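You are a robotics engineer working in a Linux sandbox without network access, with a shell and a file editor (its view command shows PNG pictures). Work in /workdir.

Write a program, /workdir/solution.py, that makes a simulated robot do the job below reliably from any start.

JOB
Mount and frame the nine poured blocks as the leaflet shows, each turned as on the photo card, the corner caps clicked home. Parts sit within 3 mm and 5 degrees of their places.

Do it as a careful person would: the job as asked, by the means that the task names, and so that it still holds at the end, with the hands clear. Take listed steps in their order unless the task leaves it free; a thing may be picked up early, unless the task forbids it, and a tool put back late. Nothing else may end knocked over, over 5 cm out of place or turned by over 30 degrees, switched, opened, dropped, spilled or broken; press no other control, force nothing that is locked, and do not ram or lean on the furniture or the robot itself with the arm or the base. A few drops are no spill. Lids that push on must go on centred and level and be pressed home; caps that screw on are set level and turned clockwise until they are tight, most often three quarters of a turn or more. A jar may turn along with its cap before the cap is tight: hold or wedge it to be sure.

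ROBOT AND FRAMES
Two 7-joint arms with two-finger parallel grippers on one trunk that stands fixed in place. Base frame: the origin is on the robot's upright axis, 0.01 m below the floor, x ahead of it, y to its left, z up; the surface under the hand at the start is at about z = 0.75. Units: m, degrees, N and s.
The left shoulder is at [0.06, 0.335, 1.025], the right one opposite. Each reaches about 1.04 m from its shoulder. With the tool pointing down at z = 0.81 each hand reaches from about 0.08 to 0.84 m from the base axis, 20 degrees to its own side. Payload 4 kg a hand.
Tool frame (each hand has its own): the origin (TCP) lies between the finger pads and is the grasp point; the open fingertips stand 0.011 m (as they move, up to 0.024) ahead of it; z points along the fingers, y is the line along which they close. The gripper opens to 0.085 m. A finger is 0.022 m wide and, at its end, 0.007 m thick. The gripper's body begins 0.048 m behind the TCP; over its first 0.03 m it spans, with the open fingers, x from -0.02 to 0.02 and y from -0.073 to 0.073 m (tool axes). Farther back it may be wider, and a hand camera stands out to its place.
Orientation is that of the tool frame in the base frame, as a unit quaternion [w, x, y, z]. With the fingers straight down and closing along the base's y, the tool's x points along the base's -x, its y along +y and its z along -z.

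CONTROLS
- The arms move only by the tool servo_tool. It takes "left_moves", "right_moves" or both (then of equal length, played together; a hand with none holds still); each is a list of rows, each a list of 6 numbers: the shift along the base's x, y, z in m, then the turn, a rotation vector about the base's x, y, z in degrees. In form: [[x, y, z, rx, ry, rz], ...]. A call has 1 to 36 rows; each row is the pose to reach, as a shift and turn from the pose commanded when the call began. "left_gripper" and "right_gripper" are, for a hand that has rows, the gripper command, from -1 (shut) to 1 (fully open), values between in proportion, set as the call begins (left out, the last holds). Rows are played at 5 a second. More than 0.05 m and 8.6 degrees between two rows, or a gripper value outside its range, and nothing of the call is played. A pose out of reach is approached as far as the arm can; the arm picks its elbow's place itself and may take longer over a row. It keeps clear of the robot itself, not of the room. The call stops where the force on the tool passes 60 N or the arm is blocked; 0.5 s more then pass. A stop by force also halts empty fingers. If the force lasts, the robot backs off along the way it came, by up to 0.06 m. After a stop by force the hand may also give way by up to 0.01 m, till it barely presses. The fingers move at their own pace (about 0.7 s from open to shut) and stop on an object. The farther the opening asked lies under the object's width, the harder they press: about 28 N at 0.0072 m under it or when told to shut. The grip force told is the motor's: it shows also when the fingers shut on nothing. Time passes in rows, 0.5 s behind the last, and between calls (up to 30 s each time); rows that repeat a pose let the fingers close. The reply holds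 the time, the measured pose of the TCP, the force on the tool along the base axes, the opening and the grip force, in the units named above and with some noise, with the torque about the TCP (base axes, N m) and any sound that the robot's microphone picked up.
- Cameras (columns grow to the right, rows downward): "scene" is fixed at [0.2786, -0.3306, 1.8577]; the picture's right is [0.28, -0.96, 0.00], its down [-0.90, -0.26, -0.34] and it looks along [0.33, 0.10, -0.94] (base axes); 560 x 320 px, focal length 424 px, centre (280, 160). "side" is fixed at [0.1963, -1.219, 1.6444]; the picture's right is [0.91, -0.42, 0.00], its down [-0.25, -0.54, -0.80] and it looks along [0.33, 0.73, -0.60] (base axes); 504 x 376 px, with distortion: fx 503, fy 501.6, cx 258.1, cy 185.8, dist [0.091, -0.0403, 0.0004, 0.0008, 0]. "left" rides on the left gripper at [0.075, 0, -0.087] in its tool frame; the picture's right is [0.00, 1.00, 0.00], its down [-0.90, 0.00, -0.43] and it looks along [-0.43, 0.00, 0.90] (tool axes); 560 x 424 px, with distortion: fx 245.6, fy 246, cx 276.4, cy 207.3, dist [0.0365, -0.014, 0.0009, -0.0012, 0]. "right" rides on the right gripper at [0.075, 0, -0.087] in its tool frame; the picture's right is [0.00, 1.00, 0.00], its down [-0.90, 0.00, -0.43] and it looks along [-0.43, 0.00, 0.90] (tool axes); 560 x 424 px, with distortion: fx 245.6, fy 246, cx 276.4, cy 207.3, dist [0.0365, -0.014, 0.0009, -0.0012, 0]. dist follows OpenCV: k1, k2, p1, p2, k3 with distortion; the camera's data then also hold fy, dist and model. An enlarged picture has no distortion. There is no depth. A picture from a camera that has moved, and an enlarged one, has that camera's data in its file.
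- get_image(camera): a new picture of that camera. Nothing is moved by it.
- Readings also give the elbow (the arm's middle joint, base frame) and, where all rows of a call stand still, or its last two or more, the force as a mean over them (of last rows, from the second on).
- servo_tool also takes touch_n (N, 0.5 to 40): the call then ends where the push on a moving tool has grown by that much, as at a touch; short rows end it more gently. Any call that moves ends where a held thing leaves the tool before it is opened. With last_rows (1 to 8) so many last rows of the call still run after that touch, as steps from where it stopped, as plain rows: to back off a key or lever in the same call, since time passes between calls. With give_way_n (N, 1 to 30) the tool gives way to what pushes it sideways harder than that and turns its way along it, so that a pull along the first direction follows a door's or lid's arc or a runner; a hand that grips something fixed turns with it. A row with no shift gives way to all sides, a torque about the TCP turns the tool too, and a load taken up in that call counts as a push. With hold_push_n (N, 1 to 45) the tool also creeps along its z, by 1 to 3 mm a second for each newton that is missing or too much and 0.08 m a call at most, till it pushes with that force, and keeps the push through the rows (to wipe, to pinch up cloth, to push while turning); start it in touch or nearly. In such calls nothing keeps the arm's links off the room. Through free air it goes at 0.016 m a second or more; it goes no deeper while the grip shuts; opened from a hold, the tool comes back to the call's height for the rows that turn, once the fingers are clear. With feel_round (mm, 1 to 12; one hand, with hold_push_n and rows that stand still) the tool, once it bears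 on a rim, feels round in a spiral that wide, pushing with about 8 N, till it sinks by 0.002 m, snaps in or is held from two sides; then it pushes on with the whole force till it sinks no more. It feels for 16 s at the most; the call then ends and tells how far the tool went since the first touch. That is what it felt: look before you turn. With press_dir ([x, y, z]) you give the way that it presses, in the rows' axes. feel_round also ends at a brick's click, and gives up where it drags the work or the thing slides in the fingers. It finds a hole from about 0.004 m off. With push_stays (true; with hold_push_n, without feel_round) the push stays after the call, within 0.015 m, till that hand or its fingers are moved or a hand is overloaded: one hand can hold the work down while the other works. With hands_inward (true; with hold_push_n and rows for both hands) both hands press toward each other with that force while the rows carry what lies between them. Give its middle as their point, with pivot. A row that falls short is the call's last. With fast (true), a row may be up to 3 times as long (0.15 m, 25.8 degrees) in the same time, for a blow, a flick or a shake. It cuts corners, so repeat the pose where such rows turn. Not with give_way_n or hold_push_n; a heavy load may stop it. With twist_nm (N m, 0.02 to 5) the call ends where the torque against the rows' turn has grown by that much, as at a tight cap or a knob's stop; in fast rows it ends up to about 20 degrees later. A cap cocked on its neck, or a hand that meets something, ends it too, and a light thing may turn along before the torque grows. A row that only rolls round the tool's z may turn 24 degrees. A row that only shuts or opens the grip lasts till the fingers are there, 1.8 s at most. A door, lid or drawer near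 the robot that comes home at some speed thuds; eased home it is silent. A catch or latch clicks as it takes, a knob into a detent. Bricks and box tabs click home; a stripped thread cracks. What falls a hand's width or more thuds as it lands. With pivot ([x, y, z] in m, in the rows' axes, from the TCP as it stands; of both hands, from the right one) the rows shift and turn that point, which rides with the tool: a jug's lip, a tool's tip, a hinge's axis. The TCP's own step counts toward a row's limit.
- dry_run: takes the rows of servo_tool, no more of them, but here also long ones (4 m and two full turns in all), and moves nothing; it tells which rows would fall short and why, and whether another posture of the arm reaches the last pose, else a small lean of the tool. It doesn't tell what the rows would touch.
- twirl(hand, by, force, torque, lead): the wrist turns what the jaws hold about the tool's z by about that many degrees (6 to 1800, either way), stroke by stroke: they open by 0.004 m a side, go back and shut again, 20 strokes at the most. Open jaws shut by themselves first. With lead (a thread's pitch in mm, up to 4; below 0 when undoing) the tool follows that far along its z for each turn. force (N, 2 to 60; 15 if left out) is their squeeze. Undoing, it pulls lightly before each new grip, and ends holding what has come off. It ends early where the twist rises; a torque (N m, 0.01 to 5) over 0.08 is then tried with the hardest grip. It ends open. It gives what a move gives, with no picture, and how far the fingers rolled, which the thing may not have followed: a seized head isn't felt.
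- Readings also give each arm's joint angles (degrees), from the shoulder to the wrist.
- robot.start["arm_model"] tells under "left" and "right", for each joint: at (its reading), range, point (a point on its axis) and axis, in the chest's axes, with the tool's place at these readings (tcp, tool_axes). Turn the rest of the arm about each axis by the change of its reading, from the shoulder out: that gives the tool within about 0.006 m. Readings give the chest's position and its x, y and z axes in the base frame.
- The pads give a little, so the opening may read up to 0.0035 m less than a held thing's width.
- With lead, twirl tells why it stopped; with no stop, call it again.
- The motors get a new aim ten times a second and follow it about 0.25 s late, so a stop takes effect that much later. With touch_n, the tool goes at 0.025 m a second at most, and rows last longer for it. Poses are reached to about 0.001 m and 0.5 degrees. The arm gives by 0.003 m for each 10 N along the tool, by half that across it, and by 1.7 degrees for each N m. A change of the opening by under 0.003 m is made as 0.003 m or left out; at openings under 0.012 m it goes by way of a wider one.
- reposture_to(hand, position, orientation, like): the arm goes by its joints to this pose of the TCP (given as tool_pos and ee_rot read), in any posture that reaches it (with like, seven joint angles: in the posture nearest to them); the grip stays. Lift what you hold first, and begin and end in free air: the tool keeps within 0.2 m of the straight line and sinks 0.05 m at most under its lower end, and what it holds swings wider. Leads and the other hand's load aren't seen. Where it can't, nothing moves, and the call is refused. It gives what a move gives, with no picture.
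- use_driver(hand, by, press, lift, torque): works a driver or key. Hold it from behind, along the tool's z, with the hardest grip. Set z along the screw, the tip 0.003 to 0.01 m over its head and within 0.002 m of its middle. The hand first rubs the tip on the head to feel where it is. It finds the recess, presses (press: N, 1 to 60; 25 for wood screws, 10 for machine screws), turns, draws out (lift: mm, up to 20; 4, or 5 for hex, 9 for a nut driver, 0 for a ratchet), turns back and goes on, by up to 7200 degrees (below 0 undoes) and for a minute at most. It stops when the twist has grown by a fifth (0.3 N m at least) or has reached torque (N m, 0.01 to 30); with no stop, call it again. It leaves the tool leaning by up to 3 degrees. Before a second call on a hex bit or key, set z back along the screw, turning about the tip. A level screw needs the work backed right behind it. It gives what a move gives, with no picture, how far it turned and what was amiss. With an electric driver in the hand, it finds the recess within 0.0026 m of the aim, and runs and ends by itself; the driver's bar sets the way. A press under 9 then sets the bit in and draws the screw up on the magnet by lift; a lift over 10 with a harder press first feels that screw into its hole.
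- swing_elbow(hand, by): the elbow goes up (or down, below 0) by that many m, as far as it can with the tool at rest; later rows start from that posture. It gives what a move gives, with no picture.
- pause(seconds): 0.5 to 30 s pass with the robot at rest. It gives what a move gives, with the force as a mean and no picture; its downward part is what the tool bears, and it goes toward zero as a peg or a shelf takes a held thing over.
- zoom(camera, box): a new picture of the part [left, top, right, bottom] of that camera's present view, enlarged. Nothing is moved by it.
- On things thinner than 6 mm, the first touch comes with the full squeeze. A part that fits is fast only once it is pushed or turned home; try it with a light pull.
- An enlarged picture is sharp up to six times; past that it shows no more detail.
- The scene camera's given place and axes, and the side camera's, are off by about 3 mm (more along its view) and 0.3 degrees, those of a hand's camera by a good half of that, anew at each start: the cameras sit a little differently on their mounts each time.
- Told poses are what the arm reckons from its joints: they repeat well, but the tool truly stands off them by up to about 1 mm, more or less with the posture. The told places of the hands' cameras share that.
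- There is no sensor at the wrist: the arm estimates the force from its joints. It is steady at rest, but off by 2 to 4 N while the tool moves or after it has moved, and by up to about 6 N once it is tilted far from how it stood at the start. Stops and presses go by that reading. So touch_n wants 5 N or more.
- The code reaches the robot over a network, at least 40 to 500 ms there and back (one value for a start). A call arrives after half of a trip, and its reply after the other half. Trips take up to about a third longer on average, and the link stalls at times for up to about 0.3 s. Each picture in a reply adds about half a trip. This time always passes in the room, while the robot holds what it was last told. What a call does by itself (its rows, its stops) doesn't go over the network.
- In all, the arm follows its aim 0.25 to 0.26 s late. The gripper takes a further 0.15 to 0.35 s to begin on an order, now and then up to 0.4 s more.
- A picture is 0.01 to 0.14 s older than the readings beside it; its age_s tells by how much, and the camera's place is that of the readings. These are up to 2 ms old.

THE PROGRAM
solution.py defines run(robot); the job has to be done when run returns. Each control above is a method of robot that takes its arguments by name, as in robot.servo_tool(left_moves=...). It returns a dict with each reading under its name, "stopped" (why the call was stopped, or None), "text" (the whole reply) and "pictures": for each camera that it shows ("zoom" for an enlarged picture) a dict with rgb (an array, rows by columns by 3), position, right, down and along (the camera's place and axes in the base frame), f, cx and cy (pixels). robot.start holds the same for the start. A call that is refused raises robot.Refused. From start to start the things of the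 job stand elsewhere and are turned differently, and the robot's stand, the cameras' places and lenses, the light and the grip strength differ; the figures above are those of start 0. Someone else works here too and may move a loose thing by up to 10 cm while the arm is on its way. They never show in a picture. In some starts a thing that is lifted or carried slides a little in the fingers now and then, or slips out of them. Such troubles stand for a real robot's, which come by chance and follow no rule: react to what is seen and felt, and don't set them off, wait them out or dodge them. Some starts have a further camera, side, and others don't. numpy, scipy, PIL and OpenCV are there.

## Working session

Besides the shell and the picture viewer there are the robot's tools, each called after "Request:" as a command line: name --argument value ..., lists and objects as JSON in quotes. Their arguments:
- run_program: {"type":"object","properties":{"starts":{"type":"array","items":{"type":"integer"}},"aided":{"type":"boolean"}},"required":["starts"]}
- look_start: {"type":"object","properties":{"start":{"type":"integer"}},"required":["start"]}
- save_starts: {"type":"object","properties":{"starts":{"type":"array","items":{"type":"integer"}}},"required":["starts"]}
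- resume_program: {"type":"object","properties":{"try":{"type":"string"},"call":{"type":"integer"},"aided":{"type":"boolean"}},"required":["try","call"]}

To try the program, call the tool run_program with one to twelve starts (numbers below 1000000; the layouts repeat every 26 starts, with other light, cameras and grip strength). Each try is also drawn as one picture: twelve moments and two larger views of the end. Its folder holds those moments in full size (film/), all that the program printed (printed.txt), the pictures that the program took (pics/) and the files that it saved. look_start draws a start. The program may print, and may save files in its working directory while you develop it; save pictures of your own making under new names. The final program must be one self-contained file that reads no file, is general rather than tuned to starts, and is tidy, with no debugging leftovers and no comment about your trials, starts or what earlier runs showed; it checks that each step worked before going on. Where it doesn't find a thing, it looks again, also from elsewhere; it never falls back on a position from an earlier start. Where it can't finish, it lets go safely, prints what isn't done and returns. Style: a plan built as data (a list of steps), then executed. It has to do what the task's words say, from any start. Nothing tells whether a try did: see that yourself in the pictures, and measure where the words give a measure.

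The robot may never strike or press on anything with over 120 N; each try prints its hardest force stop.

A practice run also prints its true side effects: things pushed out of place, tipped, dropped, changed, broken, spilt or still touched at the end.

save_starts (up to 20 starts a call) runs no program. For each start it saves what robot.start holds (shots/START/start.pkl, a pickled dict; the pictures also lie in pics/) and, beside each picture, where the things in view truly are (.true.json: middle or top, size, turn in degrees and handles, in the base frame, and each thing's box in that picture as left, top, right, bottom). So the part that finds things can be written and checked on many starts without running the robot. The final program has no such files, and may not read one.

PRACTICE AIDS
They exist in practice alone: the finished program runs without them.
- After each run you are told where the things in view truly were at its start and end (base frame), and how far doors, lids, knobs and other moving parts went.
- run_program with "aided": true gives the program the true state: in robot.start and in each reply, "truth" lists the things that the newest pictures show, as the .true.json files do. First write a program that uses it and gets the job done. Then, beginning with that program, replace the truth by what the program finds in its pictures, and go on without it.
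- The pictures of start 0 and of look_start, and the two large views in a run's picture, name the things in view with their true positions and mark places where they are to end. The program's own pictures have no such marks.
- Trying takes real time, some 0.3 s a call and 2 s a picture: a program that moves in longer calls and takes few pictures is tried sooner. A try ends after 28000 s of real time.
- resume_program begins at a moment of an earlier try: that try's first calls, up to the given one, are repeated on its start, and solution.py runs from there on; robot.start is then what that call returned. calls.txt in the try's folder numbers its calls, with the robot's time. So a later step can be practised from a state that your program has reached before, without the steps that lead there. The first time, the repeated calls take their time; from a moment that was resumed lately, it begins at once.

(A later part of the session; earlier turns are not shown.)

```bash
cd /workdir && cat src/p3_rig.py src/p4_plan.py
```

```text
# ---------------------------------------------------------------- the arms

class Rig:
    """The robot's controls in terms of absolute poses."""

    def __init__(self, robot):
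        self.robot = robot
        self.reply = robot.start
        self.aim = {hand: self.pose(hand) for hand in HANDS}    # the commanded poses, which rows start from
        self.snaps = 0      # how many have been heard
        self.correction = {hand: np.eye(4) for hand in HANDS}
        self.lens = {hand: robot.start["pictures"].get(hand) or robot.get_image(camera=hand)["pictures"][hand]
                     for hand in HANDS}

    def pose(self, hand):
        w, x, y, z = self.reply[hand + "_ee_rot"]
        return frame(self.reply[hand + "_tool_pos"], rotation=Rotation.from_quat([x, y, z, w]).as_matrix())

    def opening(self, hand):
        return float(np.clip(self.reply[hand + "_width"], 0, FULL_OPENING))

    def force(self, hand):
        return np.array(self.reply[hand + "_wrist_force"], float)

    def wound_up(self, hand):
        """Whether the arm has drifted far from its working posture."""
        angles = self.reply[hand + "_joint angles"]
        return abs(angles[2]) > 60 or abs(angles[4]) > 100 or angles[5] < 0 or max(map(abs, angles)) > 170

    def play(self, hand, poses, opening=None, **options):
        """Plays one row for each pose; tells why they were stopped, if they were."""
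        start = self.aim[hand]
        if opening is not None:
            options[hand + "_gripper"] = float(np.clip(2 * opening / FULL_OPENING - 1, -1, 1))
        options[hand + "_moves"] = [np.r_[(pose - start)[:3, 3], np.degrees(to_twist(pose @ inverse(start))[3:])].tolist()
                                    for pose in poses]
        self.reply = self.robot.servo_tool(**options)
        self.snaps += any(sound in str(self.reply.get("heard")) for sound in ("snap", "click"))
        stopped = self.reply["stopped"] or next((name for name in self.reply if "out of reach" in name), None)
        self.aim[hand] = poses[-1]
        if stopped:
            here = self.pose(hand)
            line = between(hand, [start, *poses], 0.0002) if "touch_n" in options else [here]
            self.aim[hand] = min(line, key=lambda pose: np.linalg.norm((pose - here)[:3, 3]))
        return stopped

    def rest(self, hand, rows=3, opening=None, **options):
        return self.play(hand, [self.aim[hand]] * rows, opening, **options)

    def move(self, hand, *poses, opening=None, step=0.04, rest=0, **options):
        """Goes through the poses; tells why it was stopped, if it was."""
        path = between(hand, [self.aim[hand], *poses], step)
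        path += path[-1:] * rest
        for first in range(0, len(path), 36):
            stopped = self.play(hand, path[first:first + 36], opening, **options)
            if stopped:
                return stopped
        return None

    def glide(self, hand, *poses, **options):
        """A move that comes to rest in free air, where the arm's wandering about its aim can be averaged."""
        stopped = self.move(hand, *poses, rest=3, **options)
        error = to_twist(inverse(self.aim[hand]) @ self.pose(hand))
        usual = np.linalg.norm(error[:3]) < 0.002 and np.linalg.norm(error[3:]) < 0.02
        self.aim[hand] = self.aim[hand] @ from_twist(error * (0.25 if usual else 1.0))
        return stopped

    def lift(self, hand, by, step=0.008):
        return self.glide(hand, shifted(self.aim[hand], UP * by), step=step)

    def lower(self, hand, by, force, step=0.001):
        return self.move(hand, shifted(self.aim[hand], -UP * by), step=step, rest=1, touch_n=force)

    def unfold(self, hand):
        """Brings the arm into its working posture: elbow up, the wrist in the middle of its range."""
        for x, y, z in ((0.46, 0.38, 1.05), (0.46, 0.3, 1.1), (0.4, 0.45, 1.12), (0.52, 0.25, 1.05)):
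            position = [x, y * SIDE[hand], z]
            try:
                self.reply = self.robot.reposture_to(hand=hand, position=position, orientation=[0, 1, 0, 0],
                                                     like=[0, 15, 0, 90, 0, 75, 0])
                self.aim[hand] = self.pose(hand)
                if not self.reply["stopped"]:
                    return
            except self.robot.Refused:
                shift = np.array(position) - self.aim[hand][:3, 3]
                self.play(hand, [shifted(self.aim[hand], shift * part) for part in np.linspace(0.05, 1, 20)])
        raise Trouble(f"the {hand} arm can't take its working posture")

    def outlook(self, hand):
        """What the hand's camera has in view, without taking a picture."""
        camera = self.pose(hand) @ CAMERA_MOUNT
        picture = dict(self.lens[hand], position=camera[:3, 3], right=camera[:3, 0], down=camera[:3, 1], along=camera[:3, 2])
        return View(picture, self.pose(hand), self.opening(hand), self.correction[hand])

    def view(self, hand, points=None):
        """A picture of the hand's camera, enlarged round the points if any are given."""
        size, part = np.array(self.lens[hand]["rgb"].shape[1::-1], float), 1.0
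        if points is not None:
            pixels = np.clip(self.outlook(hand).project(points), 0, size)
            part = max(((np.ptp(pixels, axis=0) + 12) / size).max(), 0.2)
        if part > 0.85:
            picture = self.robot.get_image(camera=hand)["pictures"][hand]
        else:
            half = part * size / 2
            middle = np.clip((pixels.min(0) + pixels.max(0)) / 2, half, size - half)
            box = [int(round(value)) for value in np.r_[middle - half, middle + half]]
            picture = self.robot.zoom(camera=hand, box=box)["pictures"]["zoom"]
        return View(picture, self.pose(hand), self.opening(hand), self.correction[hand])


def camera_pose(hand, point, yaw, lean, distance, ahead=12.0):
    """A tool pose whose camera sees point clear of the fingers, leaning less or drawn in if need be."""
    for lean in np.arange(lean, -26, -3):
        turn = tool_pose([0, 0, 0], yaw, lean)
        camera = turn @ CAMERA_MOUNT
        sight = camera[:3, :3] @ [0, -np.sin(np.radians(ahead)), np.cos(np.radians(ahead))]
        pose = shifted(turn, point - distance * sight - camera[:3, 3])
        if wrist_angles(hand, pose)[0] > LEAST_BEND + 3:
            break
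    return within_reach(hand, pose)


def within_reach(hand, pose):
    """The pose, moved toward or away from the shoulder till the arm can take it."""
    outward = unit((wrist_of(pose) - SHOULDER[hand]) * [1, 1, 0])
    shifts = np.array(sorted(np.arange(-100, 101) * 0.003, key=abs))
    poses = np.tile(pose, (len(shifts), 1, 1))
    poses[:, :3, 3] += shifts[:, None] * outward
    fine = ((stretch(hand, poses) < REACH) & (wrist_angles(hand, poses)[0] > LEAST_BEND)
            & ((wrist_of(poses) - SHOULDER[hand]) @ outward > 0.27))
    return poses[fine.argmax()]


def between(hand, poses, step, turn=8.0):
    """Evenly spaced poses through the given ones, never turning the wrist across the end of its range."""
    numbers, path = [tool_numbers(hand, pose) for pose in poses], []
    for here, there in zip(numbers, numbers[1:]):
        count = int(max(np.linalg.norm((there - here)[:3]) / step, abs((there - here)[3:]).sum() / turn)) + 1
        path += [tool_pose(row[:3], *row[3:]) for row in np.linspace(here, there, count + 1)[1:]]
    return path


# ---------------------------------------------------------------- room to move

@dataclass(eq=False)
class Part:
    kind: str
    pose: np.ndarray
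    tile: int = None
    quality: float = 0.0        # how well it was seen; zero if it has gone astray
    flat: bool = True           # whether it lies flat on the table
    turned: int = 0             # by how many quarter turns it is overturned
    seat: np.ndarray = None     # its pose on the board, once it is mounted
    fast: bool = False          # whether it has clicked home

    def corners(self, margin=0.0, pose=None):
        half = SIZE[self.kind] / 2
        return apply(self.pose if pose is None else pose, CORNERS * (half + margin) + UP * half)

    def covers(self, points, margin):
        """Whether any of the points lies within the part's outline, seen from above."""
        return (abs(apply(inverse(self.pose), points)[..., :2]) < SIZE[self.kind][:2] / 2 + margin).all(-1).any()

    def boxes(self, margin=0.0):
        return [(self.pose @ pose, half + margin) for pose, half in solids(self.kind)]


def underside(size, margin=0.0, spacing=0.005):
    xs, ys = (np.linspace(-half, half, int(2 * half / spacing) + 2) for half in size[:2] / 2 + margin)
    return grid(xs, ys).reshape(-1, 3)


def hand_points(opening):
    """Points all over the outside of the gripper, its camera and the wrist, in the tool frame."""
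    def slab(xs, ys, zs):
        return np.array(list(itertools.product(xs, ys, zs)))
    y, z = opening / 2, fingertip(opening)
    half = [slab(np.linspace(-0.011, 0.011, 5), (y, y + 0.007 + 0.22 * back), [z - back])
            for back in (0, 0.005, 0.01, 0.016, 0.024, 0.034)]
    half += [slab((-0.0135, 0, 0.0135), (y, y + 0.012, y + 0.025), [z - 0.04]),
             slab((-0.02, 0.02), (y, y + 0.018, y + 0.035), [z - 0.05]),
             slab((-0.02, 0.02), (0.03, 0.073), (-0.065, -0.1)),
             slab((-0.045, 0.045), (0, 0.04), (-0.08, -0.14, -0.22)),
             slab((0.06, 0.1), (0, 0.025), (-0.08, -0.12))]
    return np.vstack(half + [points * [1, -1, 1] for points in half])


class Terrain:
    """Heights above the table, on a grid."""

    CELL, ORIGIN, SHAPE = 0.001, np.array([0.1, -0.95]), (1150, 1900)

    def __init__(self, heights):
        self.heights = heights

    @classmethod
    def from_views(cls, views, table, loose, back):
        """What is neither bare table nor within a loose outline; at the back it rises like a leaning card."""
        coarse = 4
        points = grid(*(cls.ORIGIN[k] + np.arange(coarse / 2, cls.SHAPE[k], coarse) * cls.CELL for k in (0, 1)), table)
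        bare = np.zeros(points.shape[:2], np.uint8)
        for view in views:
            colours, seen = view.sample(points)
            bare |= ndimage.binary_opening(seen & looks_bare(*np.moveaxis(tones(colours) - table_tone(view), -1, 0)))
        for corners in loose:
            cv2.fillConvexPoly(bare, cv2.convexHull(cls.cells(corners)[:, ::-1] // coarse), 1)
        labels, _ = ndimage.label(bare)
        taken = ndimage.binary_opening(labels != np.bincount(labels[labels > 0]).argmax(), np.ones((6, 6)))
        labels, _ = ndimage.label(taken & (points[..., 0] > back))
        standing = np.isin(labels, labels[-1][labels[-1] > 0])
        depth = np.zeros(bare.shape, np.float32)
        for row in range(1, len(depth)):
            depth[row] = (depth[row - 1] + coarse * cls.CELL) * standing[row]
        heights = np.maximum(0.03 * taken, ndimage.maximum_filter(np.minimum(2 * depth + 0.02 * standing, 0.32), 5))
        return cls(cv2.resize(np.float32(heights), cls.SHAPE[::-1], interpolation=cv2.INTER_NEAREST))

    @classmethod
    def cells(cls, points):
        return np.clip(np.round((points[..., :2] - cls.ORIGIN) / cls.CELL), 0, np.array(cls.SHAPE) - 1).astype(np.int32)

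    def with_boxes(self, boxes, table):
        heights = np.zeros_like(self.heights)
        for corners in sorted((apply(pose, CORNERS * half) for pose, half in boxes), key=lambda c: c[:, 2].max()):
            cv2.fillConvexPoly(heights, cv2.convexHull(self.cells(corners)[:, ::-1]), corners[:, 2].max() - table)
        return Terrain(np.maximum(heights, self.heights))

    def widened(self, margin):
        width = 2 * round(margin / self.CELL) + 1
        shape = cv2.MORPH_ELLIPSE if width < 20 else cv2.MORPH_RECT
        return Terrain(cv2.dilate(self.heights, cv2.getStructuringElement(shape, (width, width))))

    def under(self, points):
        cells = self.cells(points)
        return self.heights[cells[..., 0], cells[..., 1]]

    def clearance(self, poses, points, table):
        """For each pose, the least height of its points over whatever stands on the table."""
        world = points @ np.swapaxes(poses[..., :3, :3], -1, -2) + poses[..., None, :3, 3]
        below = self.under(world)
        return np.where(below > 0, world[..., 2] - table - below, 1.0).min(-1)


# ---------------------------------------------------------------- grasps

LEANS = range(-20, 50, 5)
TURNS = {"block": 90, "long rail": 180, "short rail": 180, "cap": 15}
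FINGER_GAP = {"block": 0.0055, "long rail": 0.0025, "short rail": 0.0025, "cap": 0.002}


def finger_pose(point, yaw, lean, opening):
    """The tool pose that puts the middle of the fingertips' lowest edge at point."""
    turn = tool_pose([0, 0, 0], yaw, lean)
    return shifted(turn, point - apply(turn, [-0.011 if lean >= 0 else 0.011, 0, fingertip(opening)]))


def drawn_back(pose):
    """A tool pose, moved back so that the fingers don't hide what is below it."""
    ahead = frame(yaw=yaw_of(pose))[:3, 0]
    return shifted(pose, -ahead * (0.03 + 0.05 * pose[:3, 2] @ ahead))


def poking_poses(point):
    """Tool poses, turned and leaning every way, that set the shut fingertips on point."""
    return np.array([finger_pose(point, yaw, lean, 0.0) @ frame([-0.001 if lean else -0.011, 0, 0])
                     for yaw in range(0, 360, 15) for lean in range(0, 55, 5)])


def grasp_pose(kind, turn, lean):
    """The tool's pose in the part's frame, with the pads' patch of contact centred on the part."""
    length, width, height = SIZE[kind]
    pose = finger_pose(UP * FINGER_GAP[kind], 0, lean, width)
    pad = apply(pose, grid(np.linspace(-0.011, 0.011, 23), fingertip(width) - np.linspace(0, 0.03, 31))[..., [0, 2, 1]])
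    along = -pad[pad[..., 2] < (CAP_RIM if kind == "cap" else height), 0].mean()
    if "rail" in kind:      # forward of its middle, so that the camera sees the hole at its end
        camera = pose @ CAMERA_MOUNT
        limit = camera[:3, :3] @ [0, -0.75, 1]
        along = max(along, length / 2 - camera[0, 3] + (camera[2, 3] - height) * limit[0] / limit[2] - 0.004)
    return frame(yaw=turn) @ shifted(pose, [along, 0, 0])


GRASPS = {kind: np.array([grasp_pose(kind, turn, lean) for turn in range(0, 360, step) for lean in LEANS])
          for kind, step in TURNS.items()}


def strain(hand, poses, spare=0.002):
    """How awkward tool poses are for an arm; infinite where they are out of its reach."""
    lean = np.degrees(np.arccos(np.clip(-poses[..., 2, 2], -1, 1)))
    bend, twist = wrist_angles(hand, poses)
    cost = ((lean / 35) ** 2 + (twist / 135) ** 4 + (np.maximum(stretch(hand, poses) - 0.67, 0) / 0.05) ** 2
            + (np.maximum(30 - bend, 0) / 15) ** 2)
    return np.where(reachable(hand, poses, spare), cost, np.inf)


def strains(kind, poses, spare=0.002):
    """The strain of each grasp on a part at each of the poses: (poses, hands, grasps)."""
    tools = np.asarray(poses)[:, None] @ GRASPS[kind]
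    return np.stack([strain(hand, tools, spare) for hand in HANDS], axis=1)


def seatings(kind, seat):
    """The poses on the board that count as this seat."""
    return [seat @ frame(yaw=turn) for turn in range(0, 360, 360 if kind == "block" else TURNS[kind])]


@dataclass
class Transfer:
    hand: str
    grasp: np.ndarray
    opening: float
    seat: np.ndarray = None     # where it goes on the board, or else
    stop: np.ndarray = None     # where it is set down to be taken anew
```

```bash
cd /workdir && cat src/p5_bench.py
```

```text
# ---------------------------------------------------------------- what is where

LYING = [0.008, 0.008, 0.0006, 0.2, 0.2, 10]
STILL = [0.0015, 0.0015, 0.0004, 0.2, 0.2, 1]
TUMBLED = [0.008, 0.008, 0.012, 12, 12, 10]


class Bench:
    """Knows the things on the table, looks for them, and moves the hands about above them."""

    def __init__(self, robot):
        self.rig = Rig(robot)
        self.table = NOMINAL_TABLE
        self.level = dict.fromkeys(HANDS, NOMINAL_TABLE)    # the table's height as each arm reckons it
        self.board = self.photo = self.tiles = None
        self.parts = []
        self.phantoms = []                                  # sightings that a close look didn't bear out
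        self.fixtures = Terrain(np.zeros(Terrain.SHAPE, np.float32))
        self.hand = HANDS[0]                                # the hand at work; the other one is parked
        self.held = self.in_hand = None

    # -- state

    def tool(self):
        return self.rig.pose(self.hand)

    def set_board(self, pose):
        self.board = frame(pose[:3, 3], yaw_of(pose))
        for part in self.parts:
            if part.seat is not None:
                part.pose = self.board @ part.seat

    def loose(self, kind=None, tile=None):
        return [part for part in self.parts
                if part.seat is None and part is not self.held and kind in (None, part.kind) and tile in (None, part.tile)]

    def mounted(self, seat):
        return next((part for part in self.parts if part.seat is not None and apart(part.seat, seat) < 0.001), None)

    def empty_pockets(self):
        return sorted(set(range(9)) - {part.tile for part in self.parts if part.seat is not None})

    def blockers(self, *but):
        if self.held is not None:
            self.held.pose = self.tool() @ self.in_hand
        return [box for part in self.parts if part not in but and part.quality for box in part.boxes(0.0012)]

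    def terrain(self, *but):
        boxes = [box for part in self.parts if part not in (*but, self.held) for box in part.boxes()]
        if self.board is not None:
            boxes.append((self.board @ frame(UP * BOARD / 2), BOARD / 2))
            boxes.append((self.board @ frame([BOARD[0] / 2 + 0.01, 0, 0.004]), np.array([0.014, 0.016, 0.004])))
            boxes += [(self.board @ frame(pin + UP * PIN_TOP / 2), np.array([PIN_RADIUS, PIN_RADIUS, PIN_TOP / 2]))
                      for pin in PINS]
        return self.fixtures.with_boxes(boxes, self.table)

    # -- getting about

    def travel(self, goal, opening=None):
        """Takes the hand to goal; an empty one first puts its arm's posture right if that has drifted."""
        if self.held is None and self.rig.wound_up(self.hand):
            with contextlib.suppress(Trouble):
                self.cross(tool_pose([0.46, 0.38 * SIDE[self.hand], 1.05], 0))
            if self.tool()[2, 3] < 1.0:
                self.rig.lift(self.hand, 0.12, 0.03)
            self.rig.unfold(self.hand)
        self.cross(goal, opening)

    def cross(self, goal, opening=None):
        """Up, across and down to goal, high enough for the hand and its load to clear everything."""
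        hand, start = self.hand, self.rig.aim[self.hand]
        points = hand_points(max(self.rig.opening(hand), opening or 0))
        if self.held is not None:
            points = np.vstack([points, apply(self.in_hand, underside(SIZE[self.held.kind]))])
        terrain = self.terrain().widened(0.008)
        lowest = self.table + 0.012 + max(pose[2, 3] - apply(pose, points)[:, 2].min() for pose in (start, goal))
        detour = self.round_the_board(start, goal) if self.held is not None and self.held.kind == "cap" else []
        ways = sorted(itertools.product(np.arange(0, 0.36, 0.006), (0, 0.06, 0.12, 0.2)), key=lambda w: w[0] + 0.7 * w[1])
        for rise, back in ways:
            ends = [at_height(pose, max(pose[2, 3], lowest + rise)) for pose in (start, goal)]
            via = [at_height(pose, lowest + rise) for pose in detour] or [shifted(p, [-back, 0, 0]) for p in ends if back]
            corners = [ends[0], *via, ends[1]]
            way = [within_reach(hand, pose) for pose in ends[:1] + between(hand, corners, 0.012, 2.5)]
            if terrain.clearance(np.array(way), points, self.table).min() > 0.009:
                break
        else:
            raise Trouble("there is no free way for the hand")
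        stopped = way[0][2, 3] - start[2, 3] > 0.002 and self.rig.move(hand, way[0], step=0.015)
        stopped = stopped or self.rig.glide(hand, *way[::3 if self.held is None else 2], way[-1], way[-1], goal,
                                            opening=opening, step=0.04 if self.held is None else 0.025)
        self.check_grip()
        if stopped:
            raise Trouble(f"the arm was stopped on its way: {stopped}")

    def round_the_board(self, start, goal):
        """Poses that lead past the board's front, so that a cap is never over the gaps between the blocks."""
        def cost(via):
            stations = [pose[:3, 3] for pose in (start, *via, goal)]
            return sum(np.linalg.norm(b - a) * (1 + 10 * self.over_board(np.linspace(a, b, 40), 0.01).mean())
                       for a, b in zip(stations, stations[1:]))

        corners = sorted(apply(self.board, CORNERS[::2] * (BOARD / 2 + 0.04)), key=lambda corner: corner[0])[:2]
        yaw, lean = tool_numbers(self.hand, goal)[3:5]
        choices = [[tool_pose([x, y, goal[2, 3]], yaw, lean + change) for change in sorted(range(-30, 31, 5), key=abs)]
                   for x, y, _ in corners]
        corners = [next((pose for pose in poses if reachable(self.hand, pose, 0.01)), poses[0]) for poses in choices]
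        return min((via for count in range(3) for via in itertools.permutations(corners, count)), key=cost)

    def check_grip(self):
        if self.held is not None and self.rig.opening(self.hand) < SIZE[self.held.kind][1] - 0.006:
            self.held.pose = self.tool() @ self.in_hand
            self.held.quality, self.held = 0.0, None
            self.rig.rest(self.hand, 2, self.rig.opening(self.hand) + 0.004)
            raise Trouble("it slipped out of the fingers")

    def park(self):
        self.travel(tool_pose([0.33, 0.56 * SIDE[self.hand], 1.06], 20 * SIDE[self.hand]))

    def use(self, hand):
        if hand != self.hand:
            self.park()
            self.hand = hand

    def nearer_hand(self, point):
        """The hand at work, unless the other one is much better placed for point."""
        return min(HANDS, key=lambda hand: max(np.linalg.norm((point - SHOULDER[hand])[:2]), 0.78) - 0.02 * (hand == self.hand))

    def look_at(self, point, distance, turn=0.0, lean=25.0, opening=0.0):
        """Takes the camera to where it sees point, staying clear of whatever stands on the table."""
        pose = camera_pose(self.hand, point, bearing(self.hand, point) + turn, lean, distance)
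        terrain = self.terrain().widened(0.02)
        for _ in range(20):
            if terrain.clearance(pose, hand_points(FULL_OPENING), self.table) > 0.03:
                break
            pose = within_reach(self.hand, shifted(pose, [-0.02, 0, 0.005]))
        self.travel(pose, opening if self.held is None else None)

    # -- the board and the card

    def fit_board(self, views, pose, slack, reaches, by_rails=True):
        """Mounted rails hide the board's edges, but stand for them only within the play of their holes."""
        mounted = [part for part in self.parts if part.seat is not None and "rail" in part.kind and by_rails]
        empty, rails = self.empty_pockets(), [part.seat[:3, 3] for part in mounted]
        blockers = self.blockers(*mounted) + [(pose @ inverse(self.board) @ box, half)
                                              for part in mounted for box, half in part.boxes(-0.001)]
        return fit_outline(views, pose, lambda eye: board_outline(eye, empty, rails), slack, reaches, blockers=blockers)

    def find_board(self):
        """Finds the board from high up, then from straight above, and tells its hanger's side."""
        places = [np.array([x, y, self.table]) for x, y in ((0.62, -0.08), (0.62, 0.15), (0.5, -0.3), (0.45, 0.0))]
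        for place in ([] if self.board is None else [self.board[:3, 3]]) + places:
            self.look_at(place, 0.43, -bearing(self.hand, place) / 2)
            score, rough = spot_board(self.rig.view(self.hand), self.table, self.empty_pockets())
            if score < 0.3:
                continue
            self.look_at(rough[:3, 3], 0.38, -bearing(self.hand, rough[:3, 3]) - 80 * SIDE[self.hand], 20)
            view, options = self.rig.view(self.hand), []
            rough = spot_board(view, self.table, self.empty_pockets())[1]
            for turn in (0, 90, 180, 270):
                self.set_board(rough @ frame(yaw=turn))
                fit = self.fit_board([view], self.board, [0.01, 0.01, 0.015, 0.2, 0.2, 3], (0.008, 0.006, 0.004, 0.002))
                hanger = hanger_evidence(view, fit.pose) or 0.0
                if fit.good(0.6, 60) and hanger > 0.1:
                    options.append((fit.share + hanger, turn, fit.pose))
            if options:
                return self.set_board(max(options)[2])
        raise Trouble("the backing board isn't to be seen")

    def find_card(self):
        """Reads the photo card's tiles."""
        for hand, y, turn in (("right", -0.3, 0), ("right", -0.45, 0), ("right", -0.15, -15), ("right", 0, 0),
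                              ("left", 0.15, 0), ("left", 0.4, 0)):
            self.use(hand)
            self.travel(tool_pose([0.6, self.board[1, 3] + y, 1.12], turn, 48), FULL_OPENING)
            self.photo = locate_photo(self.rig.view(hand))
            if self.photo is not None:
                self.tiles = read_photo(self.rig.view(hand, apply(self.photo, CORNERS * [0.14, 0.14, 0])), self.photo)
                if self.tiles is not None:
                    return
        raise Trouble("the photo card isn't to be seen")

    def calibrate_hand(self, hand):
        """Feels the board's height and learns from several views of it how the hand's camera sits."""
        self.use(hand)
        spots = apply(self.board, [[x, y, BOARD[2]] for x in (-0.106, 0.106) for y in (-0.04, 0.04)])
        poses = np.array([finger_pose(spot, yaw_of(self.board) + turn, lean, 0.0)
                          for spot in spots for turn in (90, -90) for lean in LEANS])
        pose = poses[strain(hand, poses).argmin()]
        self.travel(shifted(pose, UP * 0.03), 0.0)
        self.rig.lower(hand, 0.018, 8, 0.005)
        if not self.rig.lower(hand, 0.026, 6):
            raise Trouble("the board can't be felt")
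        self.rig.rest(hand)
        tips = apply(self.tool(), [[x, 0, fingertip(0.0)] for x in (-0.011, 0.011)])
        board = at_height(self.board, tips[:, 2].min() - BOARD[2])
        if abs(board[2, 3] - self.board[2, 3]) > 0.01:
            raise Trouble("the board isn't as high as it looks")
        views, fits = [], []
        for turn, lean, distance in ((-75, 20, 0.22), (0, 0, 0.19), (0, 22, 0.32), (75, 15, 0.21), (90, 38, 0.23)):
            self.look_at(board[:3, 3], distance, turn, lean)
            view = self.rig.view(hand)
            fit = self.fit_board([view], board, [0.01] * 3 + [2] * 3, (0.007, 0.004, 0.002, 0.001))
            if fit.good(0.7, 100):
                views.append(view)
                fits.append(fit)
        if len(views) < 4:
            raise Trouble("the board isn't where it was")
        self.rig.correction[hand], board = calibrate(views, fits, board)
        for view in views:
            view.correct(self.rig.correction[hand])
            if apart(self.fit_board([view], board, LYING, (0.007, 0.002)).pose, board) > 0.0012:
                raise Trouble("the views of the board don't agree")
        self.table = self.level[hand] = board[2, 3]
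        self.set_board(board)

    # -- the loose parts

    def recognise(self, view, kinds, near=None, rise=None):
        """The loose parts of these kinds that a view shows: flat on the table, or else askew about rise above it."""
        area = {} if near is None else {"centre": near, "radius": 0.26 if rise is None or "block" not in kinds else 0.12}
        floor, slack, found = self.level[self.hand] + (rise or 0), LYING if rise is None else TUMBLED, []
        if "block" in kinds:
            tiles = {number: self.tiles[number] for number in self.empty_pockets()}
            for _, tile, pose in spot_blocks(Overhead(view, floor + SIZE["block"][2], **area), tiles)[:30] if tiles else []:
                pose, likeness = match_block(view, pose, tiles[tile], slack)
                fit = fit_part([view], "block", pose, slack, (0.002, 0.001)) if likeness > 0.8 else Fit(pose)
                if fit.share > 0.5:
                    found.append(Part("block", fit.pose, tile, likeness * fit.share))
        overhead = Overhead(view, floor + 0.0065, **area)
        if any("rail" in kind for kind in kinds):
            for _, pose in spot_rails(overhead)[:12]:
                quality, kind, pose = identify_rail(view, at_height(pose, floor), slack)
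                if quality > 0.6:
                    found.append(Part(kind, pose, None, quality))
        if "cap" in kinds:
            for score, pose in spot_caps(overhead, rise is None)[:12]:
                fit = fit_part([view], "cap", at_height(pose, floor), slack, (0.004, 0.002))
                foreign = (self.fixtures.under(ring(fit.pose[:3, 3], 0.02)[:, :3]) > 0).mean()
                if score > 0.3 and fit.good(0.6) and (foreign < 0.4 if rise is None else self.over_board(pose[:3, 3], 0.01)):
                    found.append(Part("cap", fit.pose, None, min(2 * score, 0.8) * fit.share * (1 - foreign / 2)))
        card = [(self.photo, np.array([0.17, 0.14, 0.002]))]
        mounted = [part for part in self.parts if part.seat is not None]
        for part in found:
            part.flat = rise is None
            part.quality *= 0.6 + 0.4 * unit(view.eye - part.pose[:3, 3])[2]
        return [part for part in found
                if (rise is not None or not self.over_board(part.pose[:3, 3]))
                and not any(other.kind == part.kind and apart(other.pose, part.pose) < 0.008 for other in mounted)
                and sum(kind == part.kind and apart(pose, part.pose) < 0.015 for kind, pose in self.phantoms) < 3
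                and not hidden(view.eye, part.pose[None, :3, 3], card)[0]]

    def over_board(self, points, margin=0.0):
        return (abs(apply(inverse(self.board), points)[..., :2]) < BOARD[:2] / 2 + margin).all(-1)

    def take_stock(self, sightings):
        """Updates the list of loose parts; fresh sightings go before what was known."""
        def support(part):
            agreeing = sum(other.kind == part.kind and apart(other.pose, part.pose) < 0.007 for other in sightings)
            return part.quality * min(agreeing, 3) ** 0.5

        known = self.loose()
        kept = [part for part in self.parts if part not in known]
        fresh = []
        for part in sorted(sightings, key=support, reverse=True) + sorted(known, key=lambda part: -part.quality):
            alike = [other for other in kept + fresh if (other.kind, other.tile) == (part.kind, part.tile)]
            if len(alike) < COUNT[part.kind] and not any(other.covers(part.pose[:3, 3], 0.005) for other in fresh):
                fresh.append(part)
        self.parts = kept + fresh

    def survey(self, shift=0.0):
        """Looks over the whole table with both hands."""
        views, sightings = [], []
        for hand in sorted(HANDS, key=lambda hand: hand != self.hand):
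            self.use(hand)
            for x, y, lean in ((0.62, 0.43, 32), (0.62, 0.13, 32), (0.45, 0.13, 22), (0.45, 0.43, 22)):
                self.travel(within_reach(hand, tool_pose([x - shift, (y - shift) * SIDE[hand], 1.03], 0, lean)), 0.0)
                views.append(self.rig.view(hand))
                sightings += self.recognise(views[-1], SIZE)
        self.take_stock(sightings)
        outlines = [part.corners(0.012) for part in self.parts if part.kind != "cap"]
        outlines.append(apply(self.board, CORNERS * (BOARD / 2 + 0.02)))
        self.fixtures = Terrain.from_views(views, self.table, outlines, apply(self.photo, [-PHOTO / 2, 0, 0])[0] - 0.12)

    def close_views(self, part, pose):
        """An enlarged picture of a part; of a rail, one of either end of what is in view of it."""
        length, _, height = SIZE[part.kind]
        spine = grid(np.linspace(0.012 - length / 2, length / 2 - 0.012, 40), [0.0], height)[:, 0]
        spine = spine[self.rig.outlook(self.hand).shows(apply(pose, spine))]
        if "rail" not in part.kind or len(spine) < 2:
            return [self.rig.view(self.hand, part.corners(0.01, pose))]
        return [self.rig.view(self.hand, apply(pose, end + CORNERS * [0.016, 0.014, 0.002])) for end in spine[[0, -1]]]

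    def measure(self, part, pose, tight, wide, views=None):
        """A close fit of a part: within the tight slack of its expected pose, unless a wide one fits much better."""
        def fit(start, slack, reaches):
            return fit_part(views, part.kind, start, slack, reaches, blockers, part.turned)

        views = views or self.close_views(part, pose)
        blockers = self.blockers(part) + [(self.board @ frame(UP * BOARD / 2), BOARD / 2 - 0.001)]
        close = max((fit(pose, tight, reaches) for reaches in ((0.0012, 0.0008), (0.003, 0.0015, 0.0008))),
                    key=lambda option: option.share)
        if close.share > 0.9:
            return close
        spread = np.r_[wide[:3], np.radians(wide[3:])]
        starts = [pose @ from_twist(sign * row) for row in np.diag(spread)[np.array(wide) > [0.002] * 3 + [2] * 3]
                  for sign in (-1, 1)] + [pose, shifted(pose, -2 * UP * wide[2])]
        if part.kind == "block":
            starts.append(match_block(views[0], pose, self.tiles[part.tile], wide)[0])
        best = max((fit(start, wide, (0.003, 0.002, 0.0012, 0.0008)) for start in starts),
                   key=lambda option: option.share * min(option.count, 15 + close.count))
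        print("      measure", [(round(f.share, 2), f.count, (to_twist(inverse(pose) @ f.pose) * 1000).round(1).tolist()) for f in (close, best)])  #D
        return best if best.share > close.share + 0.08 else close

    def missing(self, kind, tile):
        """How many parts of a kind are neither mounted nor known to lie somewhere."""
        return COUNT[kind] - sum(bool(part.quality) for part in self.parts if (part.kind, part.tile) == (kind, tile))

    def seek(self, lost):
        """Looks round the place where a part was last."""
        lost.quality = 0.0
        point, missing = at_height(lost.pose, self.table)[:3, 3], self.missing(lost.kind, lost.tile)
        self.use(self.nearer_hand(point))
        for distance, turn in ((0.3, 0), (0.26, 60), (0.26, -60), (0.4, 0)):
            self.look_at(point, distance, turn)
            view = self.rig.view(self.hand)
            self.take_stock(self.recognise(view, SIZE, point))
            if self.missing(lost.kind, lost.tile) >= missing:
                self.take_stock([part for rise in (0.004, 0.016, 0.03) for part in self.recognise(view, [lost.kind], point, rise)
                                 if (part.kind, part.tile) == (lost.kind, lost.tile)
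                                 and all(apart(part.pose, other.pose) > 0.01 for other in self.loose() if other.quality)])
            if self.missing(lost.kind, lost.tile) < missing:
                return
        self.parts = [part for part in self.parts if part is not lost]

    def find(self, kind, tile):
        """The loose parts of a kind, after looking for whatever has gone astray."""
        for lost in self.loose():
            if lost in self.parts and not lost.quality:
                self.seek(lost)
        for shift in (0.05, -0.05, 0.1):
            if not self.loose(kind, tile):
                self.survey(shift)
        if not self.loose(kind, tile):
            raise Trouble("it isn't to be seen")
        return self.loose(kind, tile)
```

```bash
cd /workdir && sed -n 1,260p src/p6_job.py
```

```text
# ---------------------------------------------------------------- handling

ENTRY = {"block": POCKET_DEPTH, "long rail": PIN_TOP - BOARD[2], "short rail": PIN_TOP - BOARD[2] - 0.007,
         "cap": PIN_TOP - BOARD[2] - 0.014}     # how far above its seat a part begins to engage
SEATED = {"block": 0.0014, "long rail": 0.0022, "short rail": 0.0018, "cap": 0.0045}   # a cap before its press
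HOVER = {"block": 0.042, "long rail": 0.052, "short rail": 0.052, "cap": 0.052}    # over the table


class Job(Bench):
    """The actions that the plan's steps name."""

    # -- choosing how

    def grasp_costs(self, part, poses, gaps=(0.016, 0.01, 0.005)):
        """The cost of each grasp (poses, hands, grasps), and the widest opening that has room (poses, grasps)."""
        terrain = self.terrain(part)
        tight, roomy = terrain.widened(0.001), terrain.widened(0.004)
        tools = np.asarray(poses)[:, None] @ GRASPS[part.kind]
        penalty, widest = np.full(tools.shape[:2], np.inf), np.zeros(tools.shape[:2])
        for rank, opening in enumerate(SIZE[part.kind][1] + np.array(gaps)):
            points = hand_points(opening)
            cost = np.where(tight.clearance(tools, points, self.table) < 0.0003, np.inf,
                            0.3 * rank + 1.0 * (roomy.clearance(tools, points, self.table) < 0.0003))
            widest[cost < penalty] = opening
            penalty = np.minimum(penalty, cost)
        return strains(part.kind, poses) + penalty[:, None], widest

    def stops(self, part, reserved=(), room=0.028):
        """Poses on free stretches of the table, outside the reserved boxes, where a part may be set down."""
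        taken = self.terrain(part).with_boxes(reserved, self.table).widened(room)
        tall = Terrain(np.float32(self.fixtures.heights > 0.04)).widened(0.12)
        yaws = range(0, TURNS[part.kind], 15)
        spots = grid(np.arange(0.3, 0.8, 0.025), np.arange(-0.6, 0.6, 0.025), self.table).reshape(-1, 3)
        poses = np.array([frame(spot, yaw) for spot in spots for yaw in yaws])
        footprint = underside(SIZE[part.kind], spacing=0.03)
        return poses[(taken.clearance(poses, footprint, self.table) > 0) & (tall.clearance(poses, footprint, self.table) > 0)]

    def route(self, part, seat):
        """(cost, first transfer) of the easiest way to bring a part to its seat, with up to two stops."""
        seats = seatings(part.kind, seat)
        (first,), (openings,) = self.grasp_costs(part, [part.pose])
        last, _ = self.grasp_costs(part, [at_height(self.board, self.table) @ s for s in seats], [0.005])
        total, stops = first + last, []
        if total.min() > 4:
            stops = self.stops(part)
        if len(stops):
            midway = strains(part.kind, stops, 0.012)
            detour = sum(np.linalg.norm((stops - end)[:, :2, 3], axis=1) for end in (part.pose, self.board @ seat))
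            onward = np.full(len(stops), np.inf)
            for _ in range(2):
                finish = np.minimum(last.min(0), (midway + onward[:, None, None]).min(0))
                onward = (midway + finish).min((1, 2)) + 3 + 2 * detour
            total = np.concatenate([total, first + midway + onward[:, None, None]])
        total[:, 1 - HANDS.index(self.hand)] += 0.1
        end, hand, grasp = np.unravel_index(total.argmin(), total.shape)
        target = {"seat": seats[end]} if end < len(seats) else {"stop": stops[end - len(seats)]}
        return total.min(), Transfer(HANDS[hand], GRASPS[part.kind][grasp], openings[grasp], **target)

    # -- taking and leaving

    def confirm(self, part):
        """Measures a lying part from where the hand is; it must lie where and as it was thought to."""
        views = self.close_views(part, part.pose)
        slack = np.multiply(LYING if part.flat else TUMBLED, [0.5, 0.5, 0.5, 0.7, 0.7, 0.3])
        turned, fit = part.turned, self.measure(part, part.pose, STILL if part.flat else slack, slack, views)
        if fit.share < 0.85 and part.kind == "cap":
            for other, yaw in [(0, 0)] + [(1, yaw) for yaw in range(0, 360, 30)]:
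                trial = fit_part(views, "cap", part.pose @ frame(yaw=yaw), np.r_[slack[:5], 15], (0.004, 0.002, 0.001), turned=other)
                if trial.share > fit.share + 0.1 * (other != turned):
                    turned, fit = other, trial
        if part.kind == "cap" and turned != 1:
            turned = 2 * shows_hole(views[0], fit.pose)
        print("   confirm", turned, round(fit.share, 2), fit.count, (to_twist(inverse(part.pose) @ fit.pose) * 1000).round(1))  #D
        if not fit.good(0.6):
            part.quality = 0.0
            self.phantoms.append((part.kind, part.pose))
            raise Trouble("it isn't where it was")
        changed = turned != part.turned or abs(wrap(yaw_of(fit.pose) - yaw_of(part.pose))) > 15
        part.pose, part.turned = fit.pose, turned
        if changed:
            raise Trouble("it lies another way round")

    def pick(self, part, transfer):
        self.use(transfer.hand)
        hand, width = self.hand, SIZE[part.kind][1]
        if part.flat:
            part.pose = at_height(part.pose, self.level[hand])
        self.travel(shifted(part.pose @ transfer.grasp, UP * 0.045), transfer.opening)
        self.confirm(part)
        target = part.pose @ transfer.grasp
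        self.rig.move(hand, shifted(target, UP * 0.022), step=0.01)
        self.rig.move(hand, shifted(target, UP * 0.003), target, step=0.004, rest=2, touch_n=8)
        if self.tool()[2, 3] - target[2, 3] > 0.002:
            part.quality = 0.0
            raise Trouble("the fingers met something")
        self.rig.rest(hand, 7, width - 0.009)
        if not -0.005 < self.rig.opening(hand) - width < 0.002:
            part.quality = 0.0
            raise Trouble("the fingers didn't close on it")
        error = inverse(self.tool()) @ target
        self.held = part
        self.in_hand = from_twist(to_twist(error) * [1, 0, 1, 0, 1, 0]) @ inverse(transfer.grasp)
        print("   grip", self.rig.opening(hand), self.rig.reply[hand + "_grip_force"], (to_twist(error) * 1000).round(1))  #D

    def measure_held(self):
        """Measures how the part sits in the fingers; tells how far that is from what was assumed."""
        part, assumed = self.held, self.tool() @ self.in_hand
        closing = abs(self.in_hand[1, :3]) > 0.4
        fit = self.measure(part, assumed, [0.001, 0.001, 0.0003, 0.3, 0.3, 0.5],
                           np.r_[0.0015, 0.0015, 0.004, np.where(closing, 4, 1)])
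        print("   held", round(fit.share, 2), fit.count, (to_twist(inverse(assumed) @ fit.pose) * 1000).round(1))  #D
        if not fit.good(0.5, 12):
            raise Trouble("it can't be made out in the fingers")
        self.in_hand = inverse(self.tool()) @ fit.pose
        return np.linalg.norm(part.corners(pose=fit.pose) - part.corners(pose=assumed), axis=1).max()

    def release(self):
        part, hand = self.held, self.hand
        part.pose, self.held = self.tool() @ self.in_hand, None
        self.rig.play(hand, [at_height(self.rig.aim[hand], self.tool()[2, 3])] * 6, SIZE[part.kind][1] + 0.005)
        self.rig.lift(hand, 0.04)

    def set_down(self, pose):
        """Sets the held part down on the table."""
        part, pose = self.held, at_height(pose, self.level[self.hand])
        self.travel(shifted(pose @ inverse(self.in_hand), UP * 0.02))
        try:
            self.measure_held()
        except Trouble:
            part.quality = 0.0
        self.rig.move(self.hand, shifted(pose @ inverse(self.in_hand), UP * 0.008), step=0.004, touch_n=10)
        self.rig.lower(self.hand, 0.015, 6)
        self.check_grip()
        self.release()
        part.pose, part.flat = frame(np.r_[part.pose[:2, 3], pose[2, 3]], yaw_of(part.pose)), True

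    def let_go(self, reserved=()):
        """Leaves the hand empty and above the things."""
        if self.held is not None:
            stops = self.stops(self.held, reserved)
            stops = np.concatenate([stops @ frame(yaw=turn) for turn in range(0, 360, max(TURNS[self.held.kind], 45))])
            tools = stops @ inverse(self.in_hand)
            cost = strain(self.hand, tools) + 8 * np.linalg.norm((tools - self.tool())[:, :2, 3], axis=1)
            if np.isfinite(cost).any():
                return self.set_down(stops[cost.argmin()])
            self.rig.lower(self.hand, self.tool()[2, 3] - self.table, 6, 0.003)
            self.held.quality = 0.0
            self.release()
        elif self.tool()[2, 3] < self.table + 0.06:
            self.rig.rest(self.hand, 5, self.rig.opening(self.hand) + 0.006)
            self.rig.lift(self.hand, 0.05)

    def turn_cap(self, cap):
        """Takes an overturned cap, swings it by most of a quarter turn and lets it settle on the table."""
        (cost,), (openings,) = self.grasp_costs(cap, [cap.pose])
        turns, leans = np.array(list(itertools.product(range(0, 360, TURNS["cap"]), LEANS))).T
        ends = np.where(turns == 0 if cap.turned == 1 else leans < 15, 62, -32)
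        swing = np.where((turns % 180 == 0) | (cap.turned == 2), abs(ends - leans), 0)
        cost = cost + np.where(swing > (45 if cap.turned == 1 else 75), (90 - swing) / 10, np.inf)
        if not np.isfinite(cost.min()):
            return self.drag(cap)
        hand, grasp = np.unravel_index(cost.argmin(), cost.shape)
        self.pick(cap, Transfer(HANDS[hand], GRASPS["cap"][grasp], openings[grasp]))
        spots = self.stops(cap, room=0.05)[:, :3, 3]
        poses = np.array([frame(spot) for spot in spots])[:, None] @ [
            finger_pose(UP * 0.006, yaw, ends[grasp], SIZE["cap"][1]) for yaw in range(0, 360, 20)]
        poses, points = poses.reshape(-1, 4, 4), hand_points(0.03)
        cost = strain(self.hand, poses, 0.01) + 8 * np.linalg.norm((poses - cap.pose)[:, :2, 3], axis=1)
        poses = poses[np.argsort(cost)[:min(np.isfinite(cost).sum(), 500)]]
        free = ((self.terrain().widened(0.015).clearance(poses, points, self.table) > 0.015)
                & (self.fixtures.widened(0.03).clearance(poses, points, self.table) > 0.12))
        if not free.any():
            raise Trouble("there is no room to turn it")
        print("   turn", cap.turned, leans[grasp], tool_numbers(self.hand, poses[free.argmax()]).round(3))  #D
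        self.travel(shifted(poses[free.argmax()], UP * 0.008))
        self.rig.lower(self.hand, 0.018, 6)
        cap.quality = 0.0
        return self.release()

    # -- fitting

    def sight_board(self, near):
        """Measures the board from where the hand is, most closely round a point of it."""
        views = [self.rig.view(self.hand), self.rig.view(self.hand, apply(self.board, near + CORNERS * [0.03, 0.03, 0.01]))]
        fit = self.fit_board(views, self.board, [0.004, 0.004, 0.0005, 0.02, 0.02, 2], (0.005, 0.003, 0.0015, 0.0008))
        print("   board", round(fit.share, 2), fit.count, (to_twist(inverse(self.board) @ fit.pose) * 1000).round(1))  #D
        if not fit.good(0.45, 30):
            return False
        self.set_board(fit.pose)
        exact = self.fit_board(views, self.board, [0.0006, 0.0006, 0.0003, 0.02, 0.02, 0.2], (0.001, 0.0006), False)
        print("   exact", round(exact.share, 2), exact.count, (to_twist(inverse(self.board) @ exact.pose) * 1000).round(1))  #D
        self.set_board(exact.pose)
        return True

    def standoff(self, target, seat):
        """A pose beside target from which the camera sees the seat past the fingers and their load."""
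        hand, kind = self.hand, self.held.kind
        outward = unit(self.board[:3, :2] @ seat[:2, 3])
        if kind == "block":
            return drawn_back(target)
        if kind == "cap":
            outlook, pin = self.rig.outlook(hand), apply(self.board @ seat, CORNERS * 0.005 + UP * 0.004)
            poses = [shifted(target, radius * apply(frame(yaw=turn), outward))
                     for turn in sorted(range(-180, 180, 15), key=abs) for radius in (0.035, 0.05, 0.065)]
            poses.sort(key=lambda pose: not outlook.shows(apply(outlook.tool @ inverse(pose), pin)).all())
        else:
            poses = [shifted(target, outward * way) for way in (0.026, -0.026)]
        return next((pose for pose in poses if reachable(hand, pose, -0.006)), poses[0])

    def hover(self, seat):
        """Holds the part beside its seat, where the camera sees both, and measures them."""
        length, width, _ = SIZE[self.held.kind]
        for _ in range(3):
            self.set_board(at_height(self.board, self.level[self.hand]))
            target = shifted(self.board @ seat @ inverse(self.in_hand), UP * (HOVER[self.held.kind] - seat[2, 3]))
            self.travel(within_reach(self.hand, self.standoff(target, seat)))
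            focus = (self.board @ seat)[:3, 3] + frame(yaw=yaw_of(target))[:3, 0] * (length - width) / 2
            if self.sight_board(apply(inverse(self.board), focus)):
                return self.measure_held()
            self.find_board()
        raise Trouble("the board can't be made out")

    def align(self, goal, height):
        """Holds the part at that height straight over its goal; tells whether it got there untouched."""
        part, limit = self.held, 0.0009 if "rail" in self.held.kind else 0.0006
        for _ in range(4):
            stopped = self.rig.glide(self.hand, shifted(goal, UP * height) @ inverse(self.in_hand), step=0.005, touch_n=8)
            self.check_grip()
            error = (part.corners(pose=self.tool() @ self.in_hand) - part.corners(pose=goal))[::2, :2]
            print("      align", (error.mean(0) * 1000).round(2), round(abs(error).max() * 1000, 2), stopped)  #D
            if stopped or np.linalg.norm(error, axis=1).max() < limit:
                break
        return not stopped and abs(error).max() < 0.002

    def engage(self, goal):
        """Lines the held part up over its goal, and a rail on its pins; tells whether that worked."""
        rail = "rail" in self.held.kind
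        for _ in range(3):
            if not self.align(goal, ENTRY[self.held.kind] + (0.004 if rail else 0.0025)):
                return False
            if self.measure_held() < (0.002 if rail else 0.0008):
                break
        if rail:
            stopped = self.rig.lower(self.hand, 0.009, 7)
            self.check_grip()
            return self.measure_held() < 0.004 and not stopped
        return True

    def height_over(self, goal):
        return (self.tool() @ self.in_hand - goal)[2, 3]

    def sink(self, goal, sway=0.0):
        """Lowers the held part till it bears on something, circling by sway to get it past an edge."""
        start, depth = self.rig.aim[self.hand], max(self.height_over(goal), 0) + 0.005
        if sway:
            circles = [shifted(start, sway * frame(yaw=45 * row)[:3, 0] - UP * min(0.0004 * row, depth - 0.002))
                       for row in range(20)]
            self.rig.play(self.hand, circles + [at_height(start, circles[-1][2, 3])], touch_n=20)
            self.rig.rest(self.hand)
        else:
```

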